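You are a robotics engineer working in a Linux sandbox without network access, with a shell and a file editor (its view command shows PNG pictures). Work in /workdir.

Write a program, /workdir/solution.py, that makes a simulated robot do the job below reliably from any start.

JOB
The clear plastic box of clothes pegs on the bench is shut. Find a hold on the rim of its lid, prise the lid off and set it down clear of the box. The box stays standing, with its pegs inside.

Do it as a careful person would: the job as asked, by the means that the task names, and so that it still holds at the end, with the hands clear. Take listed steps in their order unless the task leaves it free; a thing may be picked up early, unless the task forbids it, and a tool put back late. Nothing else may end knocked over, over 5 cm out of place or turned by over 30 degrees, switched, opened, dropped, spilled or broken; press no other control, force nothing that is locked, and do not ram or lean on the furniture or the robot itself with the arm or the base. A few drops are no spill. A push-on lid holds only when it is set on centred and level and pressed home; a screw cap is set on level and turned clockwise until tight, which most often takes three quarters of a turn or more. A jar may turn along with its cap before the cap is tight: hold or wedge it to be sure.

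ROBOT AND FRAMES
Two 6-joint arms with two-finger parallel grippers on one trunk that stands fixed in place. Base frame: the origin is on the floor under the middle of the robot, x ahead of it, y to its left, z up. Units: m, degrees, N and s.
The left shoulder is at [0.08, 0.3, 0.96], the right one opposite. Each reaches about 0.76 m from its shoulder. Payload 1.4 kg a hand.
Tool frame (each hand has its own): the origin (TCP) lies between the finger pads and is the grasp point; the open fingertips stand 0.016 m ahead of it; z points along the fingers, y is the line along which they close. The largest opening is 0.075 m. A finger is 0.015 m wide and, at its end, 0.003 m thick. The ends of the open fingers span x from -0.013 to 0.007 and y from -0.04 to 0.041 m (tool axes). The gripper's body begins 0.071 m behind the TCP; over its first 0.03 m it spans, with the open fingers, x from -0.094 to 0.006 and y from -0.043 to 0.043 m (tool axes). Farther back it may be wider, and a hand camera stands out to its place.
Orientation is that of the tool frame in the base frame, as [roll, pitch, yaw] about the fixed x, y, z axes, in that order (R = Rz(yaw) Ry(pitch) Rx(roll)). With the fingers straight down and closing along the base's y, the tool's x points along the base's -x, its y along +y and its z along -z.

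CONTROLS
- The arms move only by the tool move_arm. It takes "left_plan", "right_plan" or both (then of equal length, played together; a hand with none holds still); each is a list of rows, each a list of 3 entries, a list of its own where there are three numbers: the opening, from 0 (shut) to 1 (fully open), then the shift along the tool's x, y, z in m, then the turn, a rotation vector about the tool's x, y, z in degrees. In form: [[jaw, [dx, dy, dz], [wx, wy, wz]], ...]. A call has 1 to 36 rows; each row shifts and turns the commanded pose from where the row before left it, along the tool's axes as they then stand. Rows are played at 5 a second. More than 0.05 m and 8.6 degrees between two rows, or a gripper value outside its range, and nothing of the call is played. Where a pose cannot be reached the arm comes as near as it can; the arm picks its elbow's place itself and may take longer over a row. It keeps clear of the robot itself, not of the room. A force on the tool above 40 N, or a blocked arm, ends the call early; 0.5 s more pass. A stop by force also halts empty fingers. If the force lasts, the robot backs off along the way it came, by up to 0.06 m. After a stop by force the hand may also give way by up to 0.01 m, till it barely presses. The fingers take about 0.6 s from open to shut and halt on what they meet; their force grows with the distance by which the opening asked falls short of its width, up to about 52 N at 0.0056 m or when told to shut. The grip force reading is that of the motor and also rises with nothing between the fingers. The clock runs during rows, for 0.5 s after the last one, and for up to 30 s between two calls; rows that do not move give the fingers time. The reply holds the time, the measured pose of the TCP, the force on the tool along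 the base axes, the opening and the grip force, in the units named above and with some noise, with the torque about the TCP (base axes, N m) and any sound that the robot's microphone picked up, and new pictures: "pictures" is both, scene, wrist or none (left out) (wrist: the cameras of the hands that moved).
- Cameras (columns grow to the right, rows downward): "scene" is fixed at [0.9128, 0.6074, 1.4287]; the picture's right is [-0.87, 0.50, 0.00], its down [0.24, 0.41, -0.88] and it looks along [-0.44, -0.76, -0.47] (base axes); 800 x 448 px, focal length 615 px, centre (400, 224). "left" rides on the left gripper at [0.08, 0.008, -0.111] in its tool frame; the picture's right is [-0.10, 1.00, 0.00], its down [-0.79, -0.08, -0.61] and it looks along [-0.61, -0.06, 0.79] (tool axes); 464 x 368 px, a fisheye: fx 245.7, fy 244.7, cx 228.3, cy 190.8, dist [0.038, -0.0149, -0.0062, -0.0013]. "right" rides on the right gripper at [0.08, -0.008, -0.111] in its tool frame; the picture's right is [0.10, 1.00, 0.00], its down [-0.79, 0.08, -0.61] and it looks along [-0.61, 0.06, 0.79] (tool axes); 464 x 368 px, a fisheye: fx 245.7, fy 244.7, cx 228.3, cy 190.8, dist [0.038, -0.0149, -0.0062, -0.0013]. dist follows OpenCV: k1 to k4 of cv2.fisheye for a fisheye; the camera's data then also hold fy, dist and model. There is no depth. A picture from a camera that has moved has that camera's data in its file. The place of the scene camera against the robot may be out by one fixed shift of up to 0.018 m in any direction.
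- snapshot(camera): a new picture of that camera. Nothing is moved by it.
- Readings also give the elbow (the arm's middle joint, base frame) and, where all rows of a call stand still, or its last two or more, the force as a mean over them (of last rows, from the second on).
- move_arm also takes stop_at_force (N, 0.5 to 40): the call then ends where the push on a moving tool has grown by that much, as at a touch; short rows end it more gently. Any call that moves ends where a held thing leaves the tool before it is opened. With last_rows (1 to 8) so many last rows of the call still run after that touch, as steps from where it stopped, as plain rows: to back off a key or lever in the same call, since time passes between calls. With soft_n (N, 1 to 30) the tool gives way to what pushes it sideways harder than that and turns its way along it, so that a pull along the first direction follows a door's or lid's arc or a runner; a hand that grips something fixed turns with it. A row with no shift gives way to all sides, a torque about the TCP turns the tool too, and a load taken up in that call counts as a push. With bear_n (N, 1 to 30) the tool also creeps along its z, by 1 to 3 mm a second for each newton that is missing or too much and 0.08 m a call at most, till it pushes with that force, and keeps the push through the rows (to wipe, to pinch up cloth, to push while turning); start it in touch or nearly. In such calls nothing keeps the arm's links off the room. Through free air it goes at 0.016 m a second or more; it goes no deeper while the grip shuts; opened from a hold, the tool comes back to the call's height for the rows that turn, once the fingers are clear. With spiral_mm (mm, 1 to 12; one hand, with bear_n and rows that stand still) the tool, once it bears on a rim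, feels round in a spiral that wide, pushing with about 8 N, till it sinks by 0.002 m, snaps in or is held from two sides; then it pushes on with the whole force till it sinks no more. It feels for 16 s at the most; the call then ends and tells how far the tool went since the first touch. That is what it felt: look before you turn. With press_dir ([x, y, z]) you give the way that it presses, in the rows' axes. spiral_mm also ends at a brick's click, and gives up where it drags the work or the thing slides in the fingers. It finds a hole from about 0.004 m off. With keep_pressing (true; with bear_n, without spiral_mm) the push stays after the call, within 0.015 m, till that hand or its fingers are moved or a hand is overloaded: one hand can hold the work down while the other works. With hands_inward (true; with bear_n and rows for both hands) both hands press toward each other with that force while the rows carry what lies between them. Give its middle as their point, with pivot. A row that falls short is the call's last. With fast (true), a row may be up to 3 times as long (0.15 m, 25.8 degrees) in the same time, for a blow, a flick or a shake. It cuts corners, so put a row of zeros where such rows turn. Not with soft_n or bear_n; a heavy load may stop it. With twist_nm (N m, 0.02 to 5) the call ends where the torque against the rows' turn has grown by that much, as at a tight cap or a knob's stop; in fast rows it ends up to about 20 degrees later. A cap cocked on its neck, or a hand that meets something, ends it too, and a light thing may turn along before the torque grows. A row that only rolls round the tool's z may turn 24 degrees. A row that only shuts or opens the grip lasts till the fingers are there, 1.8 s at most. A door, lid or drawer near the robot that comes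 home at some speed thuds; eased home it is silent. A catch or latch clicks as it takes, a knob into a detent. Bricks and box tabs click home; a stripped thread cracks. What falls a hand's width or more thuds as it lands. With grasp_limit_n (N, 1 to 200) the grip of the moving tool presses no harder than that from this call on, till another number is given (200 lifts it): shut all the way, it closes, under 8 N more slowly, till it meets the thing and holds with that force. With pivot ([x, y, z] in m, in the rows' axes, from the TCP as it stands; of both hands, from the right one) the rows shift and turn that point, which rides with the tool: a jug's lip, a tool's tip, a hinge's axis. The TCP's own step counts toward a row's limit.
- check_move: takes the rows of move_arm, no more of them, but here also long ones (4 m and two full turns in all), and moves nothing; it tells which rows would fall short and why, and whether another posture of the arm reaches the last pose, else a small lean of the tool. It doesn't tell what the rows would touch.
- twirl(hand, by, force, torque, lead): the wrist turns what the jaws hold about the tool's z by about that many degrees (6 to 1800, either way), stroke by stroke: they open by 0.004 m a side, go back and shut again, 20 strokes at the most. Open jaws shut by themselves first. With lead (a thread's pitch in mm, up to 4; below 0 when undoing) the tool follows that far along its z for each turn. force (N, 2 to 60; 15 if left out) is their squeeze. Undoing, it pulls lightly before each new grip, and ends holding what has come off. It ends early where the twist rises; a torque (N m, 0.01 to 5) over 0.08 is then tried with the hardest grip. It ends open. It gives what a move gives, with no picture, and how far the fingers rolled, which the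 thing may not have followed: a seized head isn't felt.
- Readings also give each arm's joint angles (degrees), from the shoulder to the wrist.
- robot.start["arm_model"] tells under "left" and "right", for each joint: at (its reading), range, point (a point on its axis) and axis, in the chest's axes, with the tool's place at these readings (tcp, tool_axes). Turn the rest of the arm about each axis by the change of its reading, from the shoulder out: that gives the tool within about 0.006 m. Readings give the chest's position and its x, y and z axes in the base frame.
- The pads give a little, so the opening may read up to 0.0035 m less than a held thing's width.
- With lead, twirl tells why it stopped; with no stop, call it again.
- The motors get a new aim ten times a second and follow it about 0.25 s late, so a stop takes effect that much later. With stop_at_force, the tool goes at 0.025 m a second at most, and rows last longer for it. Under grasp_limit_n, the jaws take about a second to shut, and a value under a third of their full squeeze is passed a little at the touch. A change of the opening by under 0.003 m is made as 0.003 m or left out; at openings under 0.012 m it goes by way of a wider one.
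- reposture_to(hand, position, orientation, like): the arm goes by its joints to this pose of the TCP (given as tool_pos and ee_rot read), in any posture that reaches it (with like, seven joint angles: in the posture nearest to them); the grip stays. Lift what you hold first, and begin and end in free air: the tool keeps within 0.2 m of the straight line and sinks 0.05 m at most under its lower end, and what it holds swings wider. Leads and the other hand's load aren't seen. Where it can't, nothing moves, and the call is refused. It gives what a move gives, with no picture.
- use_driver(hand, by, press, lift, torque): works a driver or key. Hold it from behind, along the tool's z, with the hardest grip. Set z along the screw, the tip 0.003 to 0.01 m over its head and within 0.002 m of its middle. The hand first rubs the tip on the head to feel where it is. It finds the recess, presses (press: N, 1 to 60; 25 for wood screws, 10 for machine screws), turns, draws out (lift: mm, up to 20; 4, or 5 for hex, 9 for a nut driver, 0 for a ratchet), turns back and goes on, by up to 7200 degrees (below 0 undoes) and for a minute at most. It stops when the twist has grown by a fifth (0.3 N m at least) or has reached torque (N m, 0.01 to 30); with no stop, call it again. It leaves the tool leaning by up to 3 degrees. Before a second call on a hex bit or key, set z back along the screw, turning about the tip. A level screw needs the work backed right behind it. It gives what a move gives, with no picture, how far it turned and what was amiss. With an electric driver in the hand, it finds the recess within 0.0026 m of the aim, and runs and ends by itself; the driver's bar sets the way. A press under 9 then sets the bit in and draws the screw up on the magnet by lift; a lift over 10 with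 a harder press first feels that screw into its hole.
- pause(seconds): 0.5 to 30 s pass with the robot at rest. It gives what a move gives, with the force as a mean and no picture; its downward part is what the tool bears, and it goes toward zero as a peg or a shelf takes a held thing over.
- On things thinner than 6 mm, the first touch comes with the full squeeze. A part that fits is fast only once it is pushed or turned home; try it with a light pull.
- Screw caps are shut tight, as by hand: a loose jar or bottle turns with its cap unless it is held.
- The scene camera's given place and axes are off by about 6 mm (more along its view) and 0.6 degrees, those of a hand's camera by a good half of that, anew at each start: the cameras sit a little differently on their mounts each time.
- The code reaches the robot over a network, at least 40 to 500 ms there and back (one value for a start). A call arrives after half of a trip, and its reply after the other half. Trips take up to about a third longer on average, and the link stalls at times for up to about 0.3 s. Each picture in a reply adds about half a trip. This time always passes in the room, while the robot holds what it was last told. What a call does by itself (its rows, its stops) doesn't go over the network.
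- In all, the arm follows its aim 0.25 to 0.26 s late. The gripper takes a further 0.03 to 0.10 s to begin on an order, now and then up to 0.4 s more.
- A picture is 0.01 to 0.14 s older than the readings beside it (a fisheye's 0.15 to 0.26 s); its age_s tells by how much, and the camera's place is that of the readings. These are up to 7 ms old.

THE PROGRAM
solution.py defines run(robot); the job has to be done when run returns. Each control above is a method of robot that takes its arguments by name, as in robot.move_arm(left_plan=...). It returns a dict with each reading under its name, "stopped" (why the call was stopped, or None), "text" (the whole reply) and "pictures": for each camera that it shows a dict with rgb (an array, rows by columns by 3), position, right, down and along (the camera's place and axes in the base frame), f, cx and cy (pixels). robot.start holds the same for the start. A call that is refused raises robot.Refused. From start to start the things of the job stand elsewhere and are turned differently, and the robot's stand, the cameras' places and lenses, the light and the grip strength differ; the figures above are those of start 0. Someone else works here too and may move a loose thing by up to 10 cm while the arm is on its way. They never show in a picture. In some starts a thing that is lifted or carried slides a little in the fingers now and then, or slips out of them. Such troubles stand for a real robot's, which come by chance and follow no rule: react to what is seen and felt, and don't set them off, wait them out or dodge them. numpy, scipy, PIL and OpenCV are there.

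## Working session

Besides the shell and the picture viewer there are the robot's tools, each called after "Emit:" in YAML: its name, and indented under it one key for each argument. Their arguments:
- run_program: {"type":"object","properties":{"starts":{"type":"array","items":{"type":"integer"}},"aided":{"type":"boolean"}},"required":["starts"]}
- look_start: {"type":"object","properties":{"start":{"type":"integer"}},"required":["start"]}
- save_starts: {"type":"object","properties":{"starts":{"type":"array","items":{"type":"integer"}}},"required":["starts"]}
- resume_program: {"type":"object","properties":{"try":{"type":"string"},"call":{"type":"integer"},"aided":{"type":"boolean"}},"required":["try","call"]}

Start 0 reads:
time_s: 0.0
left_tool_pos: [0.3929, 0.2993, 0.8898]
left_ee_rot: [-179.6, -1.0, 179.8]
left_ft_force: [0.0, 0.2, -0.3]
left_moment: [0.04, 0.01, 0.02]
left_finger_gap: 0.0751
left_grasp_force: 0.1
left_joint angles: [0.0, 26.5, 0.0, 92.6, 61.8, 89.6, -0.3]
left_elbow: [0.198, 0.3, 1.196]
right_tool_pos: [0.3966, -0.2999, 0.8841]
right_ee_rot: [-179.6, 0.0, -179.4]
right_ft_force: [-0.3, 0.4, 0.5]
right_moment: [-0.04, -0.02, -0.01]
right_finger_gap: 0.0751
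right_grasp_force: 0.0
right_joint angles: [0.3, 26.7, 0.0, 93.5, 59.8, 90.4, -0.3]
right_elbow: [0.1992, -0.2991, 1.1961]
chest position: [0.0001, 0.0001, 0.9599]
chest axes: [[1.0, 0.0, 0.0], [0.0, 1.0, 0.0], [0.0, 0.0, 1.0]]
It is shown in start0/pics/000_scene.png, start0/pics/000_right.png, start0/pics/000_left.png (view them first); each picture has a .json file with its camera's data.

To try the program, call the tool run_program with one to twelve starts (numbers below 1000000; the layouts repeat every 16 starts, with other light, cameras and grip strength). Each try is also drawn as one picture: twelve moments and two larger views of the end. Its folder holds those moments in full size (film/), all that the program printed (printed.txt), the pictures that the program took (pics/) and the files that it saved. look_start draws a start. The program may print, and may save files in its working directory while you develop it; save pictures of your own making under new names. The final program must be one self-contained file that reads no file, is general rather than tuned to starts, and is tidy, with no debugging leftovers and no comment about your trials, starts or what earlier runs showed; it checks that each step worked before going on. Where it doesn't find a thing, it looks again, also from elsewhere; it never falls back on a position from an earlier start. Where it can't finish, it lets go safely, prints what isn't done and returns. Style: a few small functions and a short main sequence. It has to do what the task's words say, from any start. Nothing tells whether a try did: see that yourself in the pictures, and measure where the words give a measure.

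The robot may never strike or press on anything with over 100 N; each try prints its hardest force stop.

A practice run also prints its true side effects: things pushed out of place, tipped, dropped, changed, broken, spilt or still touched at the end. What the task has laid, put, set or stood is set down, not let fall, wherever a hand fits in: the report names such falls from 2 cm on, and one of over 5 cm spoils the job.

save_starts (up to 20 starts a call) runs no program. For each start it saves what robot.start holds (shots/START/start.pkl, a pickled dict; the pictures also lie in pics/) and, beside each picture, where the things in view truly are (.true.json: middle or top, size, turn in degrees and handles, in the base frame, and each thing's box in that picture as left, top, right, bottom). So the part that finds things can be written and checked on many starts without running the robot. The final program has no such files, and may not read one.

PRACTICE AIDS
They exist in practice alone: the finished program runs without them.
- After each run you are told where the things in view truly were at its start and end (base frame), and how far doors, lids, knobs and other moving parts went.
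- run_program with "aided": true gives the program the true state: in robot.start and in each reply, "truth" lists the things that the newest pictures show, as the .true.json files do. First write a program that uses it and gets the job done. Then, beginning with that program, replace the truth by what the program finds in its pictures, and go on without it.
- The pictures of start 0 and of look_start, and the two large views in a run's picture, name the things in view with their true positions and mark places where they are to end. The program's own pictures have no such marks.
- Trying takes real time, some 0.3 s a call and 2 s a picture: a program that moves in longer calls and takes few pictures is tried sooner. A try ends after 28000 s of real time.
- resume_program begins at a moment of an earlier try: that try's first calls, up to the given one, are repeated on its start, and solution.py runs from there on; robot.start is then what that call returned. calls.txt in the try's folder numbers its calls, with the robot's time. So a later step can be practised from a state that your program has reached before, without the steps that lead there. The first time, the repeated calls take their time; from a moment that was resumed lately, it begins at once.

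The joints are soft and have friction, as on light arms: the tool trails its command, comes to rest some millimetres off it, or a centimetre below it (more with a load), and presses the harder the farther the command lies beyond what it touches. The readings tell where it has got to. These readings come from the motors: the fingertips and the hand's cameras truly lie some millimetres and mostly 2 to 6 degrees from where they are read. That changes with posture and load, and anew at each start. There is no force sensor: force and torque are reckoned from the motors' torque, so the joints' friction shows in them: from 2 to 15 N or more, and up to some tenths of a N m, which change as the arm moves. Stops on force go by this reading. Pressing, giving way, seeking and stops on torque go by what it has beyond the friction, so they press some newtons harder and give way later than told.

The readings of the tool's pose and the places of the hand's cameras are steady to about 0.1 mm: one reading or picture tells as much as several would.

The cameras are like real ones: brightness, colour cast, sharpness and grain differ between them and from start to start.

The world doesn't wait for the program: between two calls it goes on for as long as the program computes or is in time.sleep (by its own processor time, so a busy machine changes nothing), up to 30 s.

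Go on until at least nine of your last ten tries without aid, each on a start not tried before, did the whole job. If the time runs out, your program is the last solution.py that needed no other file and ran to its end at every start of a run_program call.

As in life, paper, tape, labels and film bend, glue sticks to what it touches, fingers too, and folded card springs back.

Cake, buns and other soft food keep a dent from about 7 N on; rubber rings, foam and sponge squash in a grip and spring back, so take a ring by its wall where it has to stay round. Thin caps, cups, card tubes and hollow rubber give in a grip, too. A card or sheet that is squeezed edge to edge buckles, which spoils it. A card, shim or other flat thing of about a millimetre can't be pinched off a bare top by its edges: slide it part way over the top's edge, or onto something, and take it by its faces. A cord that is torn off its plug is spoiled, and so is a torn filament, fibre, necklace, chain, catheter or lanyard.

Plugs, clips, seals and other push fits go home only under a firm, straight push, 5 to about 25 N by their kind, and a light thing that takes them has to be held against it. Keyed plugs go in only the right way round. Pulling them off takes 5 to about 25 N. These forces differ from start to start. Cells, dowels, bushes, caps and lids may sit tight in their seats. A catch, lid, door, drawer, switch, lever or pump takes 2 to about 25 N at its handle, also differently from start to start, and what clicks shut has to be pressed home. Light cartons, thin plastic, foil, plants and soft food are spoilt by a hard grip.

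```bash
cd /workdir; ls -laR . | head -50; cat start0/pics/*.json
```

```text
.:
total 16
drwxr-xr-x  4 agent agent 4096 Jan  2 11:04 .
drwxr-xr-x 22 root  root  4096 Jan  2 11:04 ..
drwxr-xr-x  2 agent agent 4096 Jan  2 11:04 pics
drwxr-xr-x  3 agent agent 4096 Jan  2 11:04 start0

./pics:
total 8
drwxr-xr-x 2 agent agent 4096 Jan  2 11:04 .
drwxr-xr-x 4 agent agent 4096 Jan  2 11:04 ..

./start0:
total 12
drwxr-xr-x 3 agent agent 4096 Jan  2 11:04 .
drwxr-xr-x 4 agent agent 4096 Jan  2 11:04 ..
drwxr-xr-x 2 agent agent 4096 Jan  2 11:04 pics

./start0/pics:
total 1024
drwxr-xr-x 2 agent agent   4096 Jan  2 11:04 .
drwxr-xr-x 3 agent agent   4096 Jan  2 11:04 ..
-rw-r--r-- 1 agent agent    276 Jan  1  1970 000_left.json
-rw-r--r-- 1 agent agent 248073 Jan  1  1970 000_left.png
-rw-r--r-- 1 agent agent    276 Jan  1  1970 000_right.json
-rw-r--r-- 1 agent agent 219104 Jan  1  1970 000_right.png
-rw-r--r-- 1 agent agent    198 Jan  1  1970 000_scene.json
-rw-r--r-- 1 agent agent 553727 Jan  1  1970 000_scene.png
{"position": [0.314, 0.3088, 1.0025], "right": [0.1008, 0.9949, -0.0088], "down": [0.7976, -0.0756, 0.5984], "along": [0.5948, -0.0673, -0.8011], "f": 245.7, "cx": 228.3, "cy": 190.8, "fy": 244.7, "dist": [0.038, -0.0149, -0.0062, -0.0013], "model": "fisheye", "age_s": 0.198}{"position": [0.3163, -0.3086, 0.9953], "right": [-0.1092, 0.994, -0.0076], "down": [0.7865, 0.0911, 0.6108], "along": [0.6079, 0.0608, -0.7917], "f": 245.7, "cx": 228.3, "cy": 190.8, "fy": 244.7, "dist": [0.038, -0.0149, -0.0062, -0.0013], "model": "fisheye", "age_s": 0.245}{"position": [0.9128, 0.6074, 1.4287], "right": [-0.8679, 0.4968, 0.0], "down": [0.2352, 0.4109, -0.8808], "along": [-0.4375, -0.7644, -0.4735], "f": 615.4, "cx": 400.0, "cy": 224.0, "age_s": 0.121}
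```

View /workdir/start0/pics/000_scene.png

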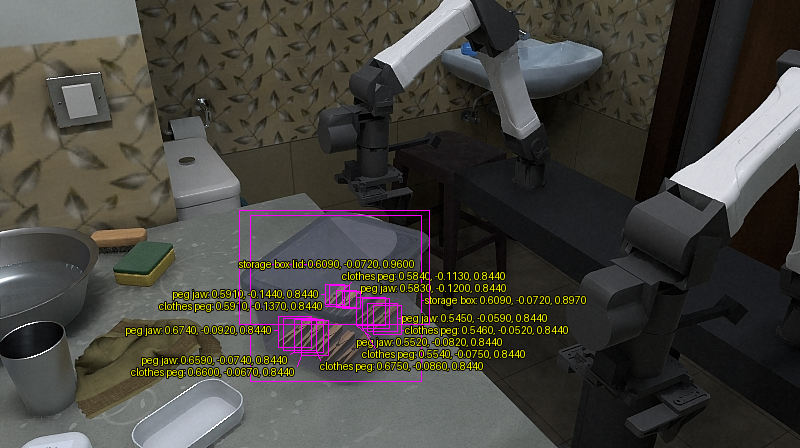

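View /workdir/start0/pics/000_right.png

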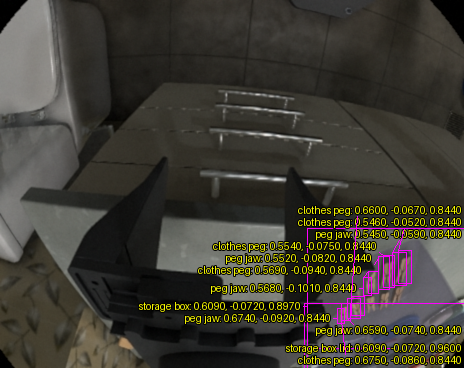

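View /workdir/start0/pics/000_left.png

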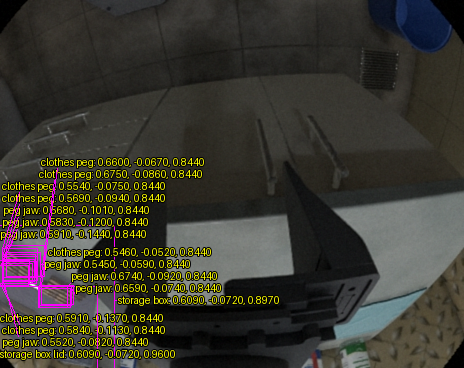

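Emit:
save_starts:
  starts: [0,1,2,3,4,5,6,7,8,9,10,11,12,13,14,15]

```text
shots/0: start.pkl, pics/000_scene.true.json, pics/000_right.true.json, pics/000_left.true.json
shots/1: start.pkl, pics/000_scene.true.json, pics/000_right.true.json, pics/000_left.true.json
shots/2: start.pkl, pics/000_scene.true.json, pics/000_right.true.json, pics/000_left.true.json
shots/3: start.pkl, pics/000_scene.true.json, pics/000_right.true.json, pics/000_left.true.json
shots/4: start.pkl, pics/000_scene.true.json, pics/000_right.true.json, pics/000_left.true.json
shots/5: start.pkl, pics/000_scene.true.json, pics/000_right.true.json, pics/000_left.true.json
shots/6: start.pkl, pics/000_scene.true.json, pics/000_right.true.json, pics/000_left.true.json
shots/7: start.pkl, pics/000_scene.true.json, pics/000_right.true.json, pics/000_left.true.json
shots/8: start.pkl, pics/000_scene.true.json, pics/000_right.true.json, pics/000_left.true.json
shots/9: start.pkl, pics/000_scene.true.json, pics/000_right.true.json, pics/000_left.true.json
shots/10: start.pkl, pics/000_scene.true.json, pics/000_right.true.json, pics/000_left.true.json
shots/11: start.pkl, pics/000_scene.true.json, pics/000_right.true.json, pics/000_left.true.json
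shots/12: start.pkl, pics/000_scene.true.json, pics/000_right.true.json, pics/000_left.true.json
shots/13: start.pkl, pics/000_scene.true.json, pics/000_right.true.json, pics/000_left.true.json
shots/14: start.pkl, pics/000_scene.true.json, pics/000_right.true.json, pics/000_left.true.json
shots/15: start.pkl, pics/000_scene.true.json, pics/000_right.true.json, pics/000_left.true.json
```

```bash
cd /workdir; nproc; free -g; python3 -c "import numpy, scipy, cv2, PIL, sys; print(sys.version, numpy.__version__, scipy.__version__, cv2.__version__)"; pip list 2>/dev/null
```

```text
2
               total        used        free      shared  buff/cache   available
Mem:               3           0           3           0           0           3
Swap:              0           0           0
3.13.15 (main, Aug  5 2026, 12:25:43) [GCC 15.3.0] 2.3.5 1.16.1 4.12.0
```

```bash
cd /workdir; ls shots/0 shots/0/pics; cat shots/0/pics/000_scene.true.json | head -c 3000; echo; python3 -c "
import pickle
d=pickle.load(open('shots/0/start.pkl','rb'))
for k,v in d.items():
    if k=='pictures':
        for c,p in v.items(): print(c,{a:(b if a!='rgb' else b.shape) for a,b in p.items()})
    else: print(k,':',v)
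"
```

```text
shots/0:
pics
start.pkl

shots/0/pics:
000_left.json
000_left.png
000_left.true.json
000_right.json
000_right.png
000_right.true.json
000_scene.json
000_scene.png
000_scene.true.json
{"time_s": 0.0, "things": [{"name": "storage box", "centre": [0.609, -0.072, 0.897], "size": [0.17, 0.222, 0.124], "yaw": 122.0, "tilt": 0, "foot_top_z": [0.835, 0.959], "box": [250, 215, 421, 381]}, {"name": "peg jaw", "centre": [0.591, -0.144, 0.844], "moves": "turns", "axis": [-0.02, 0.02, 1.0], "pivot": [0.593, -0.138, 0.839], "now": -0.0, "shut_open": [0.0, 14.0], "box": [325, 284, 344, 304]}, {"name": "clothes peg", "centre": [0.591, -0.137, 0.844], "size": [0.072, 0.009, 0.01], "yaw": -145.0, "tilt": 2, "foot_top_z": [0.839, 0.85], "box": [329, 285, 349, 306]}, {"name": "peg jaw", "centre": [0.583, -0.12, 0.844], "moves": "turns", "axis": [-0.02, 0.02, 1.0], "pivot": [0.585, -0.115, 0.839], "now": -0.0, "shut_open": [0.0, 14.0], "box": [336, 290, 356, 307]}, {"name": "clothes peg", "centre": [0.584, -0.113, 0.844], "size": [0.072, 0.009, 0.01], "yaw": -147.0, "tilt": 2, "foot_top_z": [0.839, 0.85], "box": [342, 291, 360, 308]}, {"name": "peg jaw", "centre": [0.568, -0.101, 0.844], "moves": "turns", "axis": [-0.01, 0.03, 1.0], "pivot": [0.57, -0.096, 0.839], "now": -0.0, "shut_open": [0.0, 14.0]}, {"name": "clothes peg", "centre": [0.569, -0.094, 0.844], "size": [0.072, 0.009, 0.01], "yaw": -149.0, "tilt": 2, "foot_top_z": [0.839, 0.85]}, {"name": "peg jaw", "centre": [0.552, -0.082, 0.844], "moves": "turns", "axis": [-0.01, 0.03, 1.0], "pivot": [0.555, -0.077, 0.839], "now": -0.0, "shut_open": [0.0, 14.0], "box": [356, 297, 385, 325]}, {"name": "clothes peg", "centre": [0.554, -0.075, 0.844], "size": [0.072, 0.009, 0.01], "yaw": -151.0, "tilt": 2, "foot_top_z": [0.839,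 0.85], "box": [362, 298, 389, 328]}, {"name": "peg jaw", "centre": [0.545, -0.059, 0.844], "moves": "turns", "axis": [-0.01, 0.03, 1.0], "pivot": [0.547, -0.053, 0.839], "now": -0.0, "shut_open": [0.0, 14.0], "box": [367, 303, 397, 331]}, {"name": "clothes peg", "centre": [0.546, -0.052, 0.844], "size": [0.072, 0.009, 0.01], "yaw": -153.0, "tilt": 2, "foot_top_z": [0.839, 0.85], "box": [373, 305, 401, 334]}, {"name": "storage box lid", "centre": [0.609, -0.072, 0.96], "size": [0.184, 0.236, 0.014], "yaw": 122.0, "tilt": 0, "foot_top_z": [0.953, 0.966], "box": [239, 210, 429, 324]}, {"name": "peg jaw", "centre": [0.674, -0.092, 0.844], "moves": "turns", "axis": [-0.01, 0.03, 1.0], "pivot": [0.676, -0.087, 0.839], "now": -0.0, "shut_open": [0.0, 14.0], "box": [278, 316, 311, 347]}, {"name": "peg jaw", "centre": [0.659, -0.074, 0.844], "moves": "turns", "axis": [-0.02, 0.02, 1.0], "pivot": [0.661, -0.068, 0.839], "now": -0.0, "shut_open": [0.0, 14.0], "box": [294, 319, 323, 352]}, {"name": "clothes peg", "centre": [0.675, -0.086, 0.844], "size": [0.072, 0.009, 0.01], "yaw": -152.0, "tilt": 2, "foot_top_z": [0.839, 0.85], "box": [283, 318, 316, 350]}, {"name": "clothes peg", "centre": [0.66, -0.067, 0.844], "size": [0.072, 0.009, 0.01], "yaw": -145.0, "tilt": 2, "foot_top_z": [0.839, 0.85], "box": [301, 320, 328, 355]}]}
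stopped : None
text : time_s: 0.0
left_tool_pos: [0.3929, 0.2993, 0.8898]
left_ee_rot: [-179.6, -1.0, 179.8]
left_ft_force: [0.0, 0.2, -0.3]
left_moment: [0.04, 0.01, 0.02]
left_finger_gap: 0.0751
left_grasp_force: 0.1
left_joint angles: [0.0, 26.5, 0.0, 92.6, 61.8, 89.6, -0.3]
left_elbow: [0.198, 0.3, 1.196]
right_tool_pos: [0.3966, -0.2999, 0.8841]
right_ee_rot: [-179.6, 0.0, -179.4]
right_ft_force: [-0.3, 0.4, 0.5]
right_moment: [-0.04, -0.02, -0.01]
right_finger_gap: 0.0751
right_grasp_force: 0.0
right_joint angles: [0.3, 26.7, 0.0, 93.5, 59.8, 90.4, -0.3]
right_elbow: [0.1992, -0.2991, 1.1961]
chest position: [0.0001, 0.0001, 0.9599]
chest axes: [[1.0, 0.0, 0.0], [0.0, 1.0, 0.0], [0.0, 0.0, 1.0]]
time_s : 0.0
left_tool_pos : [0.3929, 0.2993, 0.8898]
left_ee_rot : [-179.6, -1.0, 179.8]
left_ft_force : [0.0, 0.2, -0.3]
left_moment : [0.04, 0.01, 0.02]
left_finger_gap : 0.0751
left_grasp_force : 0.1
left_joint angles : [0.0, 26.5, 0.0, 92.6, 61.8, 89.6, -0.3]
left_elbow : [0.198, 0.3, 1.196]
right_tool_pos : [0.3966, -0.2999, 0.8841]
right_ee_rot : [-179.6, 0.0, -179.4]
right_ft_force : [-0.3, 0.4, 0.5]
right_moment : [-0.04, -0.02, -0.01]
right_finger_gap : 0.0751
right_grasp_force : 0.0
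right_joint angles : [0.3, 26.7, 0.0, 93.5, 59.8, 90.4, -0.3]
right_elbow : [0.1992, -0.2991, 1.1961]
chest position : [0.0001, 0.0001, 0.9599]
chest axes : [[1.0, 0.0, 0.0], [0.0, 1.0, 0.0], [0.0, 0.0, 1.0]]
scene {'position': array([0.9128, 0.6074, 1.4287]), 'right': array([-0.8679,  0.4968,  0.    ]), 'down': array([ 0.2352,  0.4109, -0.8808]), 'along': array([-0.4375, -0.7644, -0.4735]), 'f': 615.4, 'cx': 400.0, 'cy': 224.0, 'age_s': 0.121, 'rgb': (448, 800, 3)}
right {'position': array([ 0.3163, -0.3086,  0.9953]), 'right': array([-0.1092,  0.994 , -0.0076]), 'down': array([0.7865, 0.0911, 0.6108]), 'along': array([ 0.6079,  0.0608, -0.7917]), 'f': 245.7, 'cx': 228.3, 'cy': 190.8, 'fy': 244.7, 'dist': array([ 0.038 , -0.0149, -0.0062, -0.0013]), 'model': 'fisheye', 'age_s': 0.245, 'rgb': (368, 464, 3)}
left {'position': array([0.314 , 0.3088, 1.0025]), 'right': array([ 0.1008,  0.9949, -0.0088]), 'down': array([ 0.7976, -0.0756,  0.5984]), 'along': array([ 0.5948, -0.0673, -0.8011]), 'f': 245.7, 'cx': 228.3, 'cy': 190.8, 'fy': 244.7, 'dist': array([ 0.038 , -0.0149, -0.0062, -0.0013]), 'model': 'fisheye', 'age_s': 0.198, 'rgb': (368, 464, 3)}
arm_model : {'left': {'at': [-0.04, 26.52, 0.0, 92.62, 61.85, 89.61, -0.29], 'range': [[-148.0, 173.0], [-88.0, 118.0], [0.0, 0.0], [2.0, 175.0], [-88.0, 88.0], [2.0, 178.0], [-118.0, 118.0]], 'point': [[0.06, 0.3, -0.0409], [0.08, 0.3, 0.0], [0.08, 0.3, 0.0], [0.1979, 0.3001, 0.2362], [0.4411, 0.3003, 0.1693], [0.4793, 0.3003, 0.0947], [0.4392, 0.3, 0.0601]], 'axis': [[0.0, 0.0, -1.0], [-0.0008, 1.0, 0.0], [0.0, 0.0, 0.0], [-0.0008, 1.0, 0.0], [-0.0008, 1.0, 0.0], [0.9999, 0.0008, -0.0172], [0.0172, 0.0069, 0.9998]], 'slides': [False, False, False, False, False, False, False], 'tcp': [0.393, 0.2993, -0.0702], 'tool_axes': [[-0.9998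, 0.0043, 0.0172], [0.0042, 1.0, -0.007], [-0.0172, -0.0069, -0.9998]]}, 'right': {'at': [0.29, 26.74, 0.0, 93.47, 59.79, 90.43, -0.33], 'range': [[-148.0, 173.0], [-88.0, 118.0], [0.0, 0.0], [2.0, 175.0], [-88.0, 88.0], [2.0, 178.0], [-118.0, 118.0]], 'point': [[0.06, -0.3, -0.0409], [0.08, -0.2999, 0.0], [0.08, -0.2999, 0.0], [0.1988, -0.2993, 0.2358], [0.4407, -0.298, 0.1644], [0.4802, -0.2978, 0.0904], [0.4407, -0.2983, 0.0551]], 'axis': [[0.0, 0.0, 1.0], [-0.0051, 1.0, 0.0], [0.0, 0.0, 0.0], [-0.0051, 1.0, 0.0], [-0.0051, 1.0, 0.0], [-1.0, -0.0051, 0.0], [0.0001, -0.0074, -1.0]], 'slides': [False, False, False, False, False, False, False], 'tcp': [0.3967, -0.2998, -0.0759], 'tool_axes': [[-0.9999, -0.0109, 0.0], [-0.0109, 0.9999, -0.0074], [0.0001, -0.0074, -1.0]]}}
```

```bash
cd /workdir; cat > tab.py <<'E'
import json,glob,pickle,sys
for s in range(16):
    d=pickle.load(open(f'shots/{s}/start.pkl','rb'))
    th={}
    for c in ['scene','left','right']:
        for t in json.load(open(f'shots/{s}/pics/000_{c}.true.json'))['things']:
            if 'peg' not in t['name']: th.setdefault(t['name'],t)
    print(s,'cam',d['pictures']['scene']['position'],d['pictures']['scene']['along'],d['pictures']['scene']['f'],'chest',d['chest position'],d['left_tool_pos'],d['right_tool_pos'])
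    for k,t in th.items(): print('    ',k,{a:b for a,b in t.items() if a!='name'})
E
python3 tab.py
python3 -c "
import pickle,numpy as np
from PIL import Image
for g in range(4):
    ims=[pickle.load(open(f'shots/{s}/start.pkl','rb'))['pictures']['scene']['rgb'] for s in range(4*g,4*g+4)]
    Image.fromarray(np.vstack([np.hstack(ims[:2]),np.hstack(ims[2:])])).save(f'pics/m{g}.png')
"
```

```text
0 cam [0.9128 0.6074 1.4287] [-0.4375 -0.7644 -0.4735] 615.4 chest [0.0001, 0.0001, 0.9599] [0.3929, 0.2993, 0.8898] [0.3966, -0.2999, 0.8841]
     storage box {'centre': [0.609, -0.072, 0.897], 'size': [0.17, 0.222, 0.124], 'yaw': 122.0, 'tilt': 0, 'foot_top_z': [0.835, 0.959], 'box': [250, 215, 421, 381]}
     storage box lid {'centre': [0.609, -0.072, 0.96], 'size': [0.184, 0.236, 0.014], 'yaw': 122.0, 'tilt': 0, 'foot_top_z': [0.953, 0.966], 'box': [239, 210, 429, 324]}
1 cam [ 0.0806 -0.53    1.9535] [ 0.2936  0.4408 -0.8482] 615.4 chest [-0.0, -0.0001, 0.96] [0.3983, 0.3001, 0.8852] [0.3969, -0.2996, 0.8842]
     storage box {'centre': [0.616, 0.006, 0.897], 'size': [0.17, 0.222, 0.124], 'yaw': -15.0, 'tilt': 0, 'foot_top_z': [0.835, 0.959], 'box': [420, 122, 530, 250]}
2 cam [0.3086 0.4912 1.6272] [ 0.2671 -0.442  -0.8563] 615.4 chest [0.0001, -0.0002, 0.96] [0.3962, 0.2969, 0.8851] [0.3959, -0.3014, 0.884]
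     storage box {'centre': [0.59, 0.149, 0.897], 'size': [0.17, 0.222, 0.124], 'yaw': 104.0, 'tilt': 0, 'foot_top_z': [0.835, 0.959], 'box': [261, 137, 450, 283]}
     storage box lid {'centre': [0.59, 0.149, 0.96], 'size': [0.184, 0.236, 0.014], 'yaw': 104.0, 'tilt': 0, 'foot_top_z': [0.953, 0.966], 'box': [249, 128, 461, 261]}
3 cam [0.2171 0.5849 1.4862] [ 0.3035 -0.6951 -0.6517] 499.5 chest [-0.0001, -0.0, 0.9599] [0.398, 0.3012, 0.8853] [0.3987, -0.2988, 0.885]
     storage box {'centre': [0.564, -0.076, 0.897], 'size': [0.17, 0.222, 0.124], 'yaw': -11.0, 'tilt': 0, 'foot_top_z': [0.835, 0.959], 'box': [301, 139, 436, 233]}
     storage box lid {'centre': [0.564, -0.076, 0.96], 'size': [0.184, 0.236, 0.014], 'yaw': -11.0, 'tilt': 0, 'foot_top_z': [0.953, 0.966], 'box': [293, 135, 443, 226]}
4 cam [0.2752 0.4884 1.6141] [ 0.2535 -0.5567 -0.7911] 492.8 chest [0.0, -0.0001, 0.9601] [0.3963, 0.2973, 0.8854] [0.3973, -0.3009, 0.8843]
     storage box {'centre': [0.586, -0.089, 0.897], 'size': [0.17, 0.222, 0.124], 'yaw': 112.0, 'tilt': 0, 'foot_top_z': [0.835, 0.959], 'box': [305, 127, 425, 233]}
     storage box lid {'centre': [0.586, -0.089, 0.96], 'size': [0.184, 0.236, 0.014], 'yaw': 112.0, 'tilt': 0, 'foot_top_z': [0.953, 0.966], 'box': [297, 123, 431, 202]}
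5 cam [0.976  0.5351 1.423 ] [-0.656  -0.5471 -0.5199] 615.4 chest [-0.0, 0.0001, 0.96] [0.3958, 0.3009, 0.8851] [0.398, -0.303, 0.8846]
     storage box {'centre': [0.583, -0.004, 0.897], 'size': [0.17, 0.222, 0.124], 'yaw': -119.0, 'tilt': 0, 'foot_top_z': [0.835, 0.959], 'box': [194, 223, 378, 393]}
6 cam [0.2233 0.9484 1.6109] [ 0.2668 -0.7827 -0.5623] 615.4 chest [0.0001, 0.0001, 0.96] [0.3964, 0.3002, 0.8852] [0.3931, -0.3006, 0.8842]
     storage box {'centre': [0.601, -0.016, 0.897], 'size': [0.17, 0.222, 0.124], 'yaw': -70.0, 'tilt': 0, 'foot_top_z': [0.835, 0.959], 'box': [321, 176, 431, 273]}
     storage box lid {'centre': [0.601, -0.016, 0.96], 'size': [0.184, 0.236, 0.014], 'yaw': -70.0, 'tilt': 0, 'foot_top_z': [0.953, 0.966], 'box': [314, 172, 438, 230]}
7 cam [ 0.1783 -0.6797  1.9036] [ 0.2606  0.5112 -0.819 ] 615.4 chest [-0.0, 0.0001, 0.96] [0.3959, 0.3009, 0.885] [0.3968, -0.2995, 0.8846]
     storage box {'centre': [0.665, -0.1, 0.897], 'size': [0.17, 0.222, 0.124], 'yaw': -93.0, 'tilt': 0, 'foot_top_z': [0.835, 0.959], 'box': [416, 147, 544, 260]}
     storage box lid {'centre': [0.665, -0.1, 0.96], 'size': [0.184, 0.236, 0.014], 'yaw': -93.0, 'tilt': 0, 'foot_top_z': [0.953, 0.966], 'box': [410, 141, 553, 245]}
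8 cam [ 0.1279 -0.4828  1.5366] [ 0.3741  0.5918 -0.714 ] 510.2 chest [-0.0001, -0.0, 0.9599] [0.3978, 0.3017, 0.8847] [0.3935, -0.2992, 0.8841]
     storage box {'centre': [0.581, 0.037, 0.897], 'size': [0.17, 0.222, 0.124], 'yaw': -166.0, 'tilt': 0, 'foot_top_z': [0.835, 0.959], 'box': [387, 136, 532, 255]}
     storage box lid {'centre': [0.581, 0.037, 0.96], 'size': [0.184, 0.236, 0.014], 'yaw': -166.0, 'tilt': 0, 'foot_top_z': [0.953, 0.966], 'box': [380, 131, 542, 240]}
9 cam [0.2235 0.4934 1.6173] [ 0.3502 -0.4351 -0.8295] 615.4 chest [-0.0002, 0.0, 0.9599] [0.3965, 0.2994, 0.8848] [0.3964, -0.2976, 0.8837]
     storage box {'centre': [0.583, 0.19, 0.897], 'size': [0.17, 0.222, 0.124], 'yaw': -33.0, 'tilt': 0, 'foot_top_z': [0.835, 0.959], 'box': [254, 152, 437, 324]}
     storage box lid {'centre': [0.583, 0.19, 0.96], 'size': [0.184, 0.236, 0.014], 'yaw': -33.0, 'tilt': 0, 'foot_top_z': [0.953, 0.967], 'box': [244, 145, 448, 298]}
10 cam [0.2016 0.7649 1.8307] [ 0.2628 -0.6176 -0.7413] 615.4 chest [0.0, 0.0001, 0.9599] [0.3966, 0.2978, 0.8857] [0.3972, -0.301, 0.8847]
     storage box {'centre': [0.617, -0.063, 0.897], 'size': [0.17, 0.222, 0.124], 'yaw': 98.0, 'tilt': 0, 'foot_top_z': [0.835, 0.959], 'box': [322, 140, 439, 247]}
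     storage box lid {'centre': [0.617, -0.063, 0.96], 'size': [0.184, 0.236, 0.014], 'yaw': 98.0, 'tilt': 0, 'foot_top_z': [0.953, 0.966], 'box': [315, 136, 446, 217]}
11 cam [ 0.1885 -0.4088  1.6332] [ 0.4015  0.5287 -0.7478] 615.4 chest [0.0001, -0.0, 0.9599] [0.3933, 0.3029, 0.8907] [0.3973, -0.3003, 0.8843]
     storage box {'centre': [0.663, -0.084, 0.897], 'size': [0.17, 0.222, 0.124], 'yaw': -87.0, 'tilt': 0, 'foot_top_z': [0.835, 0.959], 'box': [442, 180, 620, 361]}
     storage box lid {'centre': [0.663, -0.084, 0.96], 'size': [0.184, 0.236, 0.014], 'yaw': -87.0, 'tilt': 0, 'foot_top_z': [0.953, 0.966], 'box': [435, 173, 633, 331]}
12 cam [ 0.1461 -0.4644  1.5661] [ 0.3527  0.5667 -0.7446] 501.4 chest [-0.0, -0.0002, 0.96] [0.3985, 0.3016, 0.8853] [0.3976, -0.3026, 0.8844]
     storage box {'centre': [0.593, 0.051, 0.897], 'size': [0.17, 0.222, 0.124], 'yaw': -151.0, 'tilt': 0, 'foot_top_z': [0.835, 0.959], 'box': [391, 125, 529, 254]}
     storage box lid {'centre': [0.593, 0.051, 0.96], 'size': [0.184, 0.236, 0.014], 'yaw': -151.0, 'tilt': 0, 'foot_top_z': [0.953, 0.966], 'box': [385, 120, 538, 221]}
13 cam [0.6539 0.6448 1.4865] [-0.1953 -0.7198 -0.6662] 615.4 chest [-0.0, 0.0002, 0.9599] [0.3978, 0.303, 0.8871] [0.3977, -0.3007, 0.8857]
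     storage box {'centre': [0.597, 0.148, 0.897], 'size': [0.17, 0.222, 0.124], 'yaw': 178.0, 'tilt': 0, 'foot_top_z': [0.835, 0.959], 'box': [263, 214, 421, 423]}
     storage box lid {'centre': [0.597, 0.148, 0.96], 'size': [0.184, 0.236, 0.014], 'yaw': 178.0, 'tilt': 0, 'foot_top_z': [0.953, 0.966], 'box': [252, 207, 427, 379]}
14 cam [0.2986 0.5414 1.5811] [ 0.25   -0.6147 -0.7481] 480.2 chest [-0.0001, -0.0001, 0.9602] [0.3985, 0.3007, 0.8851] [0.3979, -0.3028, 0.8844]
     storage box {'centre': [0.605, -0.108, 0.897], 'size': [0.17, 0.222, 0.124], 'yaw': -38.0, 'tilt': 0, 'foot_top_z': [0.835, 0.959], 'box': [315, 118, 444, 239]}
     storage box lid {'centre': [0.605, -0.108, 0.96], 'size': [0.184, 0.236, 0.014], 'yaw': -38.0, 'tilt': 0, 'foot_top_z': [0.953, 0.966], 'box': [307, 114, 451, 206]}
15 cam [-0.0805 -0.711   2.279 ] [ 0.31    0.4462 -0.8395] 615.4 chest [-0.0001, 0.0, 0.9601] [0.3968, 0.3012, 0.8854] [0.3964, -0.3002, 0.8843]
     storage box {'centre': [0.56, 0.026, 0.897], 'size': [0.17, 0.222, 0.124], 'yaw': 0.0, 'tilt': 0, 'foot_top_z': [0.835, 0.959], 'box': [394, 143, 486, 242]}
     storage box lid {'centre': [0.56, 0.026, 0.96], 'size': [0.184, 0.236, 0.014], 'yaw': 0.0, 'tilt': 0, 'foot_top_z': [0.953, 0.966], 'box': [390, 139, 491, 226]}
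```

View /workdir/pics/m0.png

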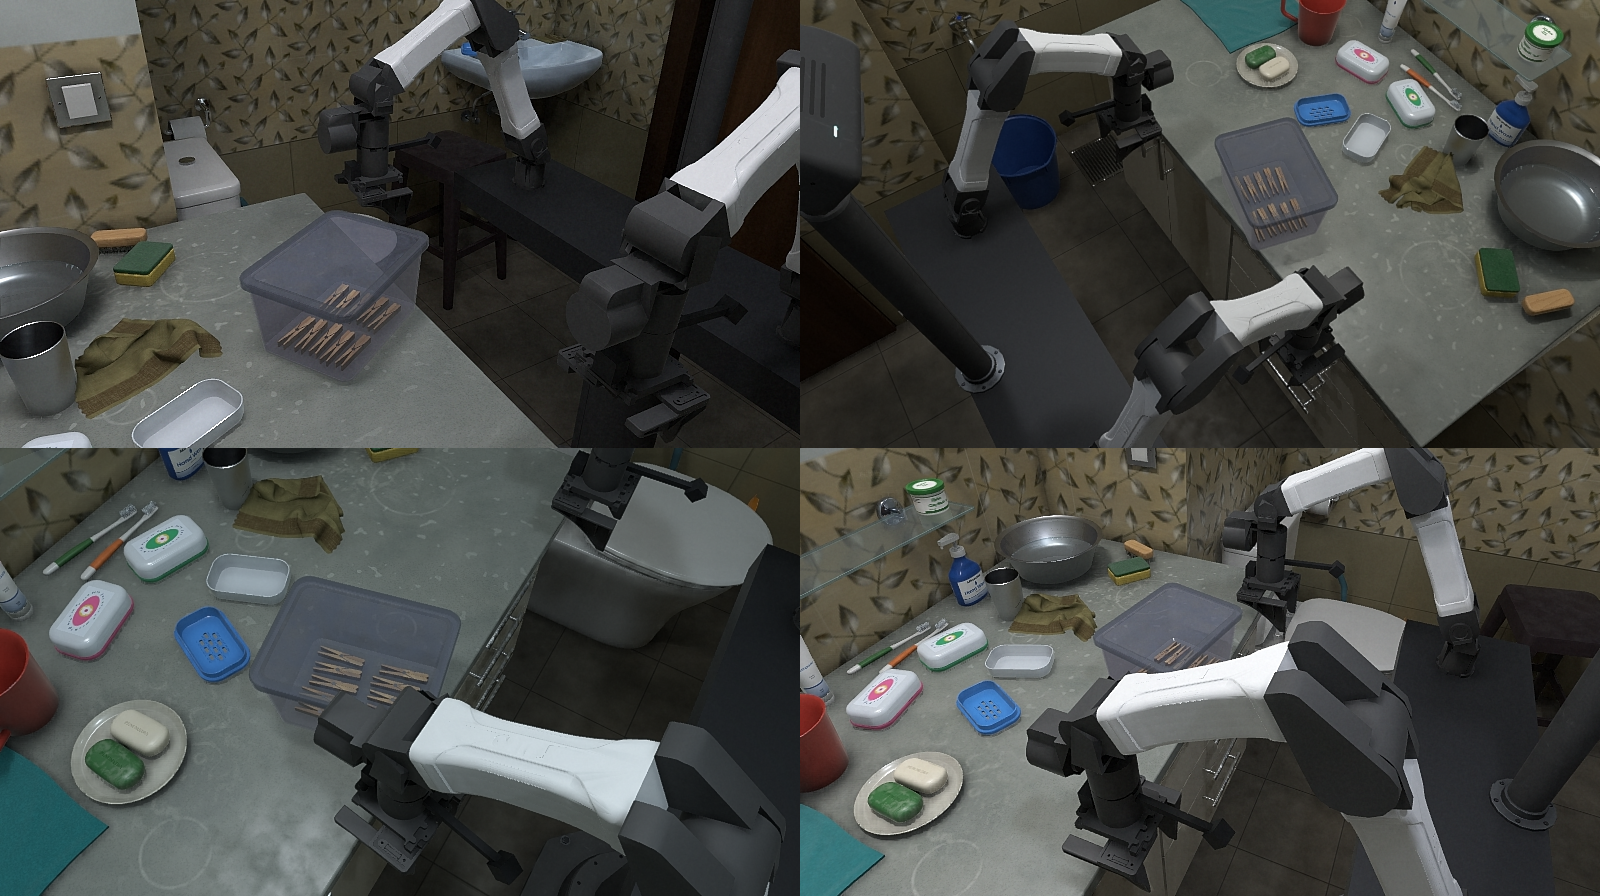

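View /workdir/pics/m1.png

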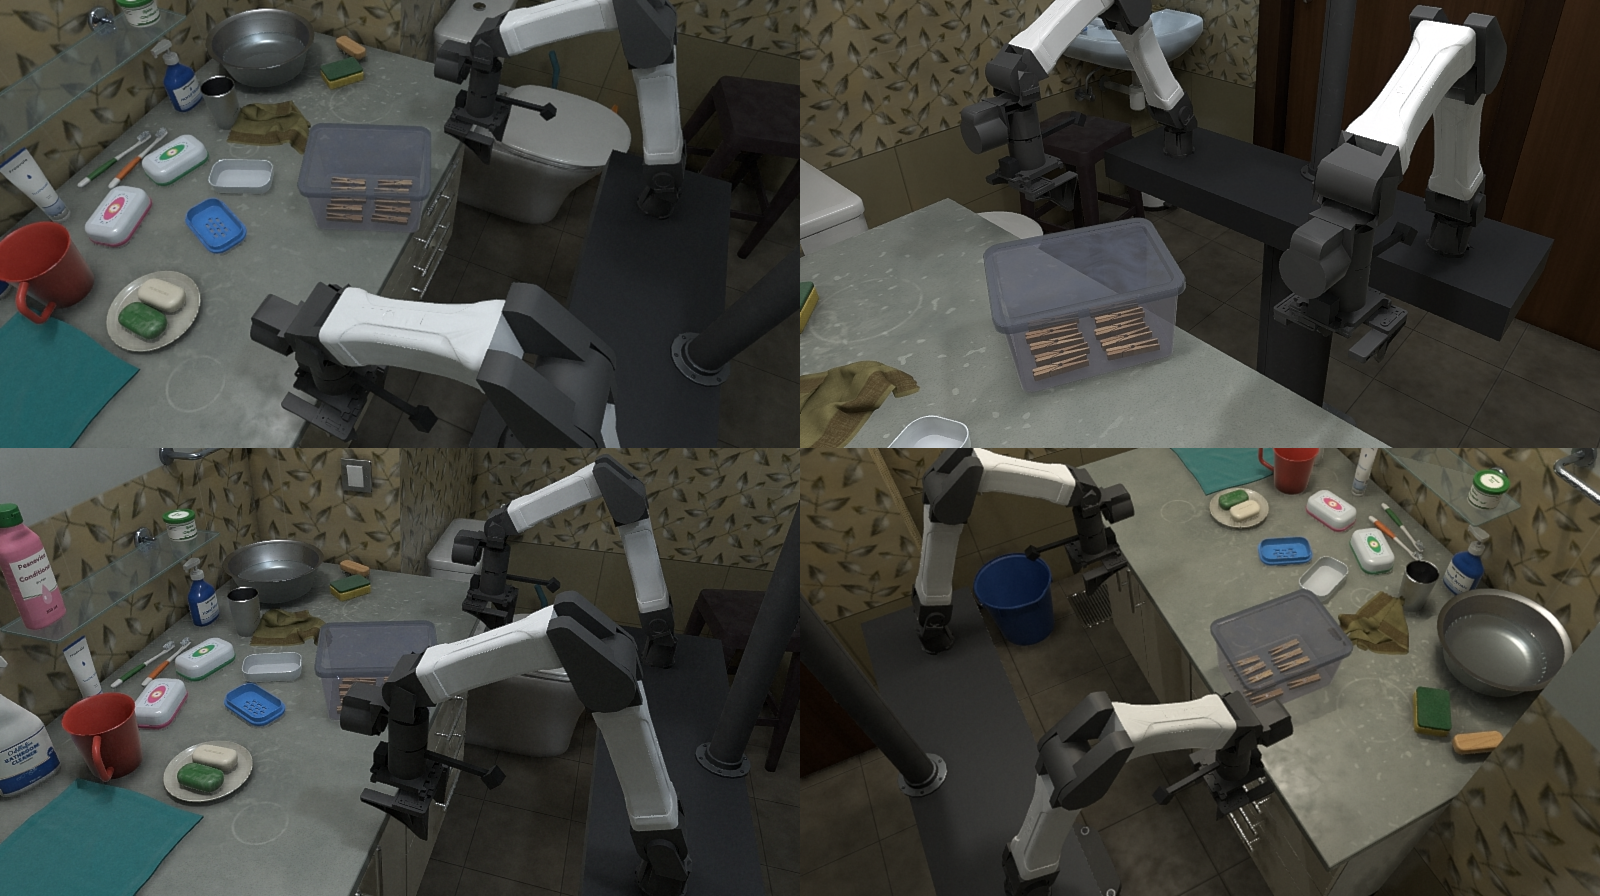

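View /workdir/pics/m2.png

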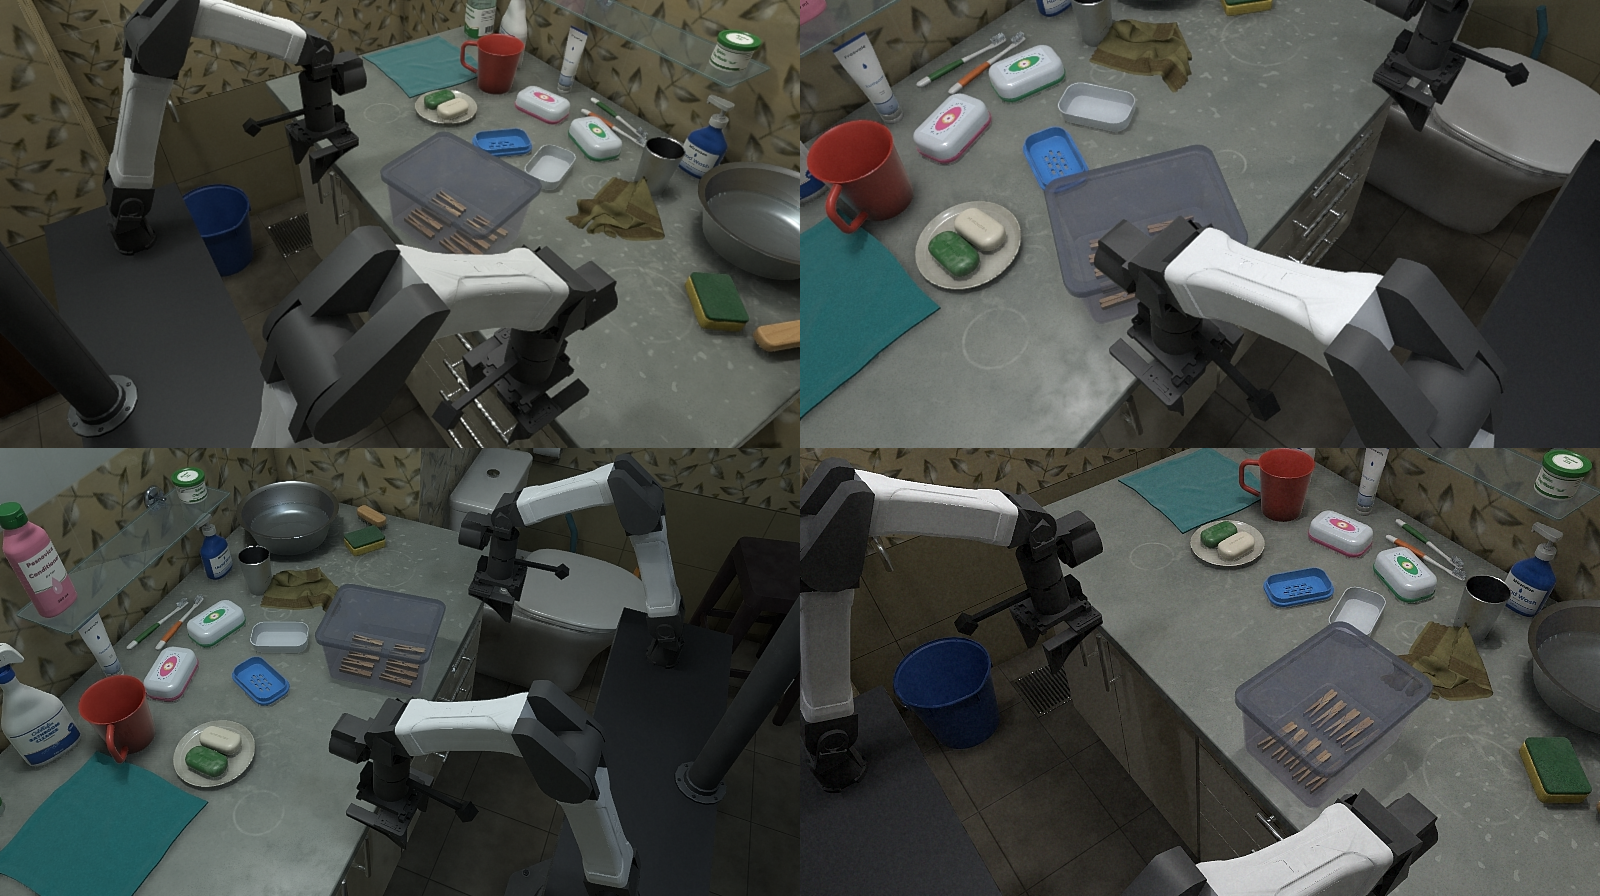

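View /workdir/pics/m3.png

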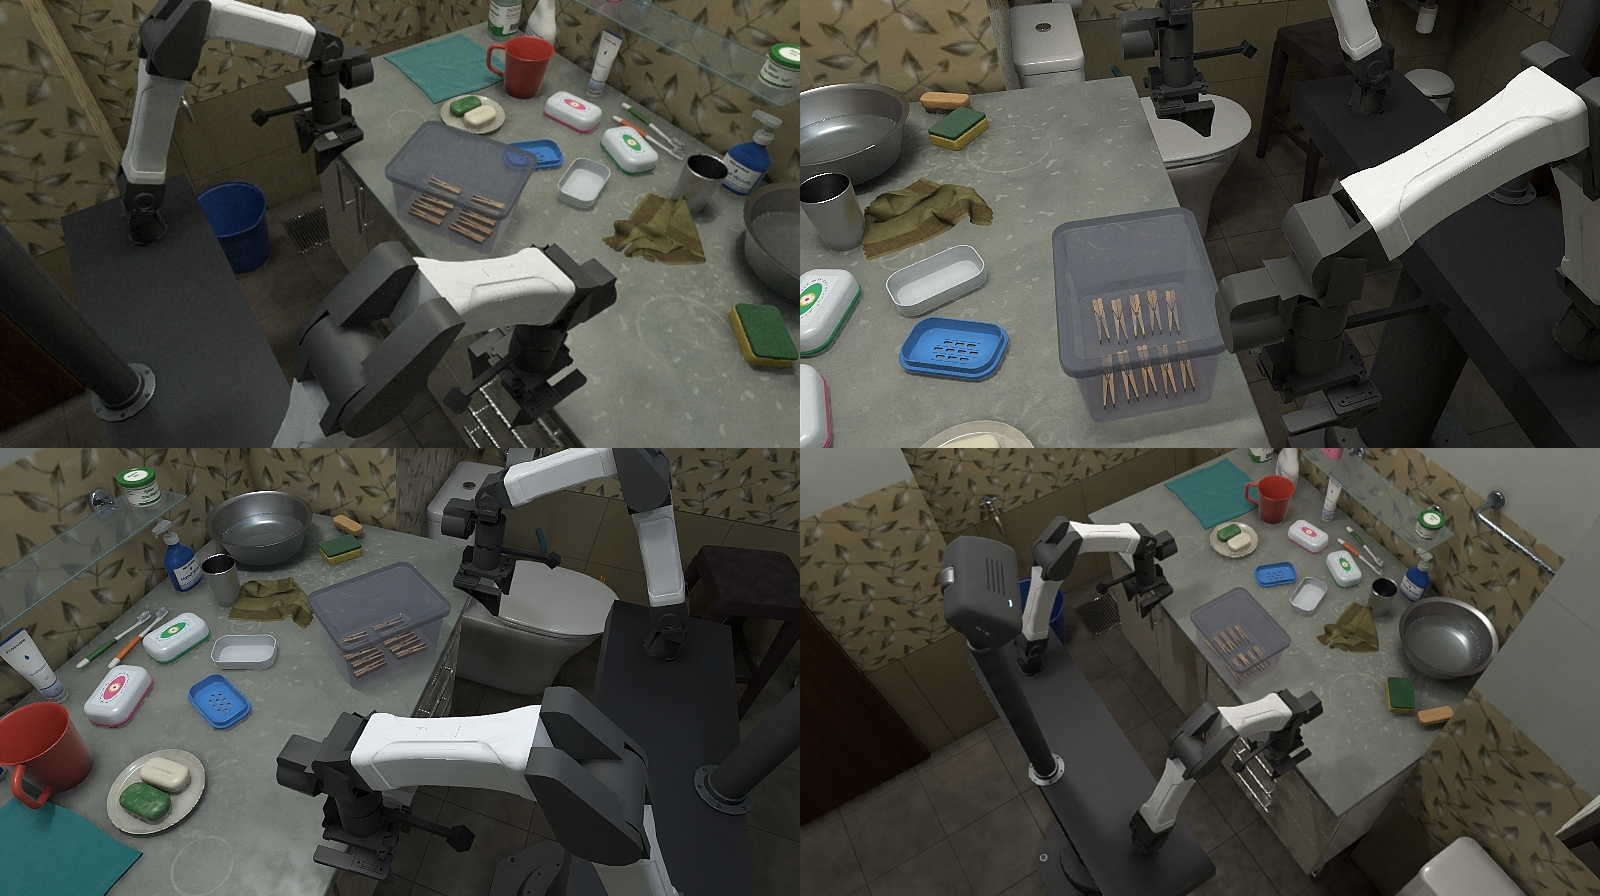

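```bash
cd /workdir; python3 -c "
import pickle,numpy as np,cv2
from PIL import Image
out=[]
for s,(a,b,c,d) in [(0,(230,195,440,390)),(5,(175,205,395,400)),(13,(235,200,445,425)),(11,(425,165,640,370))]:
    im=pickle.load(open(f'shots/{s}/start.pkl','rb'))['pictures']['scene']['rgb'][b:d,a:c]
    im=np.clip((im/255.)**0.8*1.4*255,0,255).astype('uint8')
    out.append(cv2.resize(im,(800,760),interpolation=cv2.INTER_CUBIC))
Image.fromarray(np.vstack([np.hstack(out[:2]),np.hstack(out[2:])])).save('pics/z.png')
"
```

```text
(no output)
```

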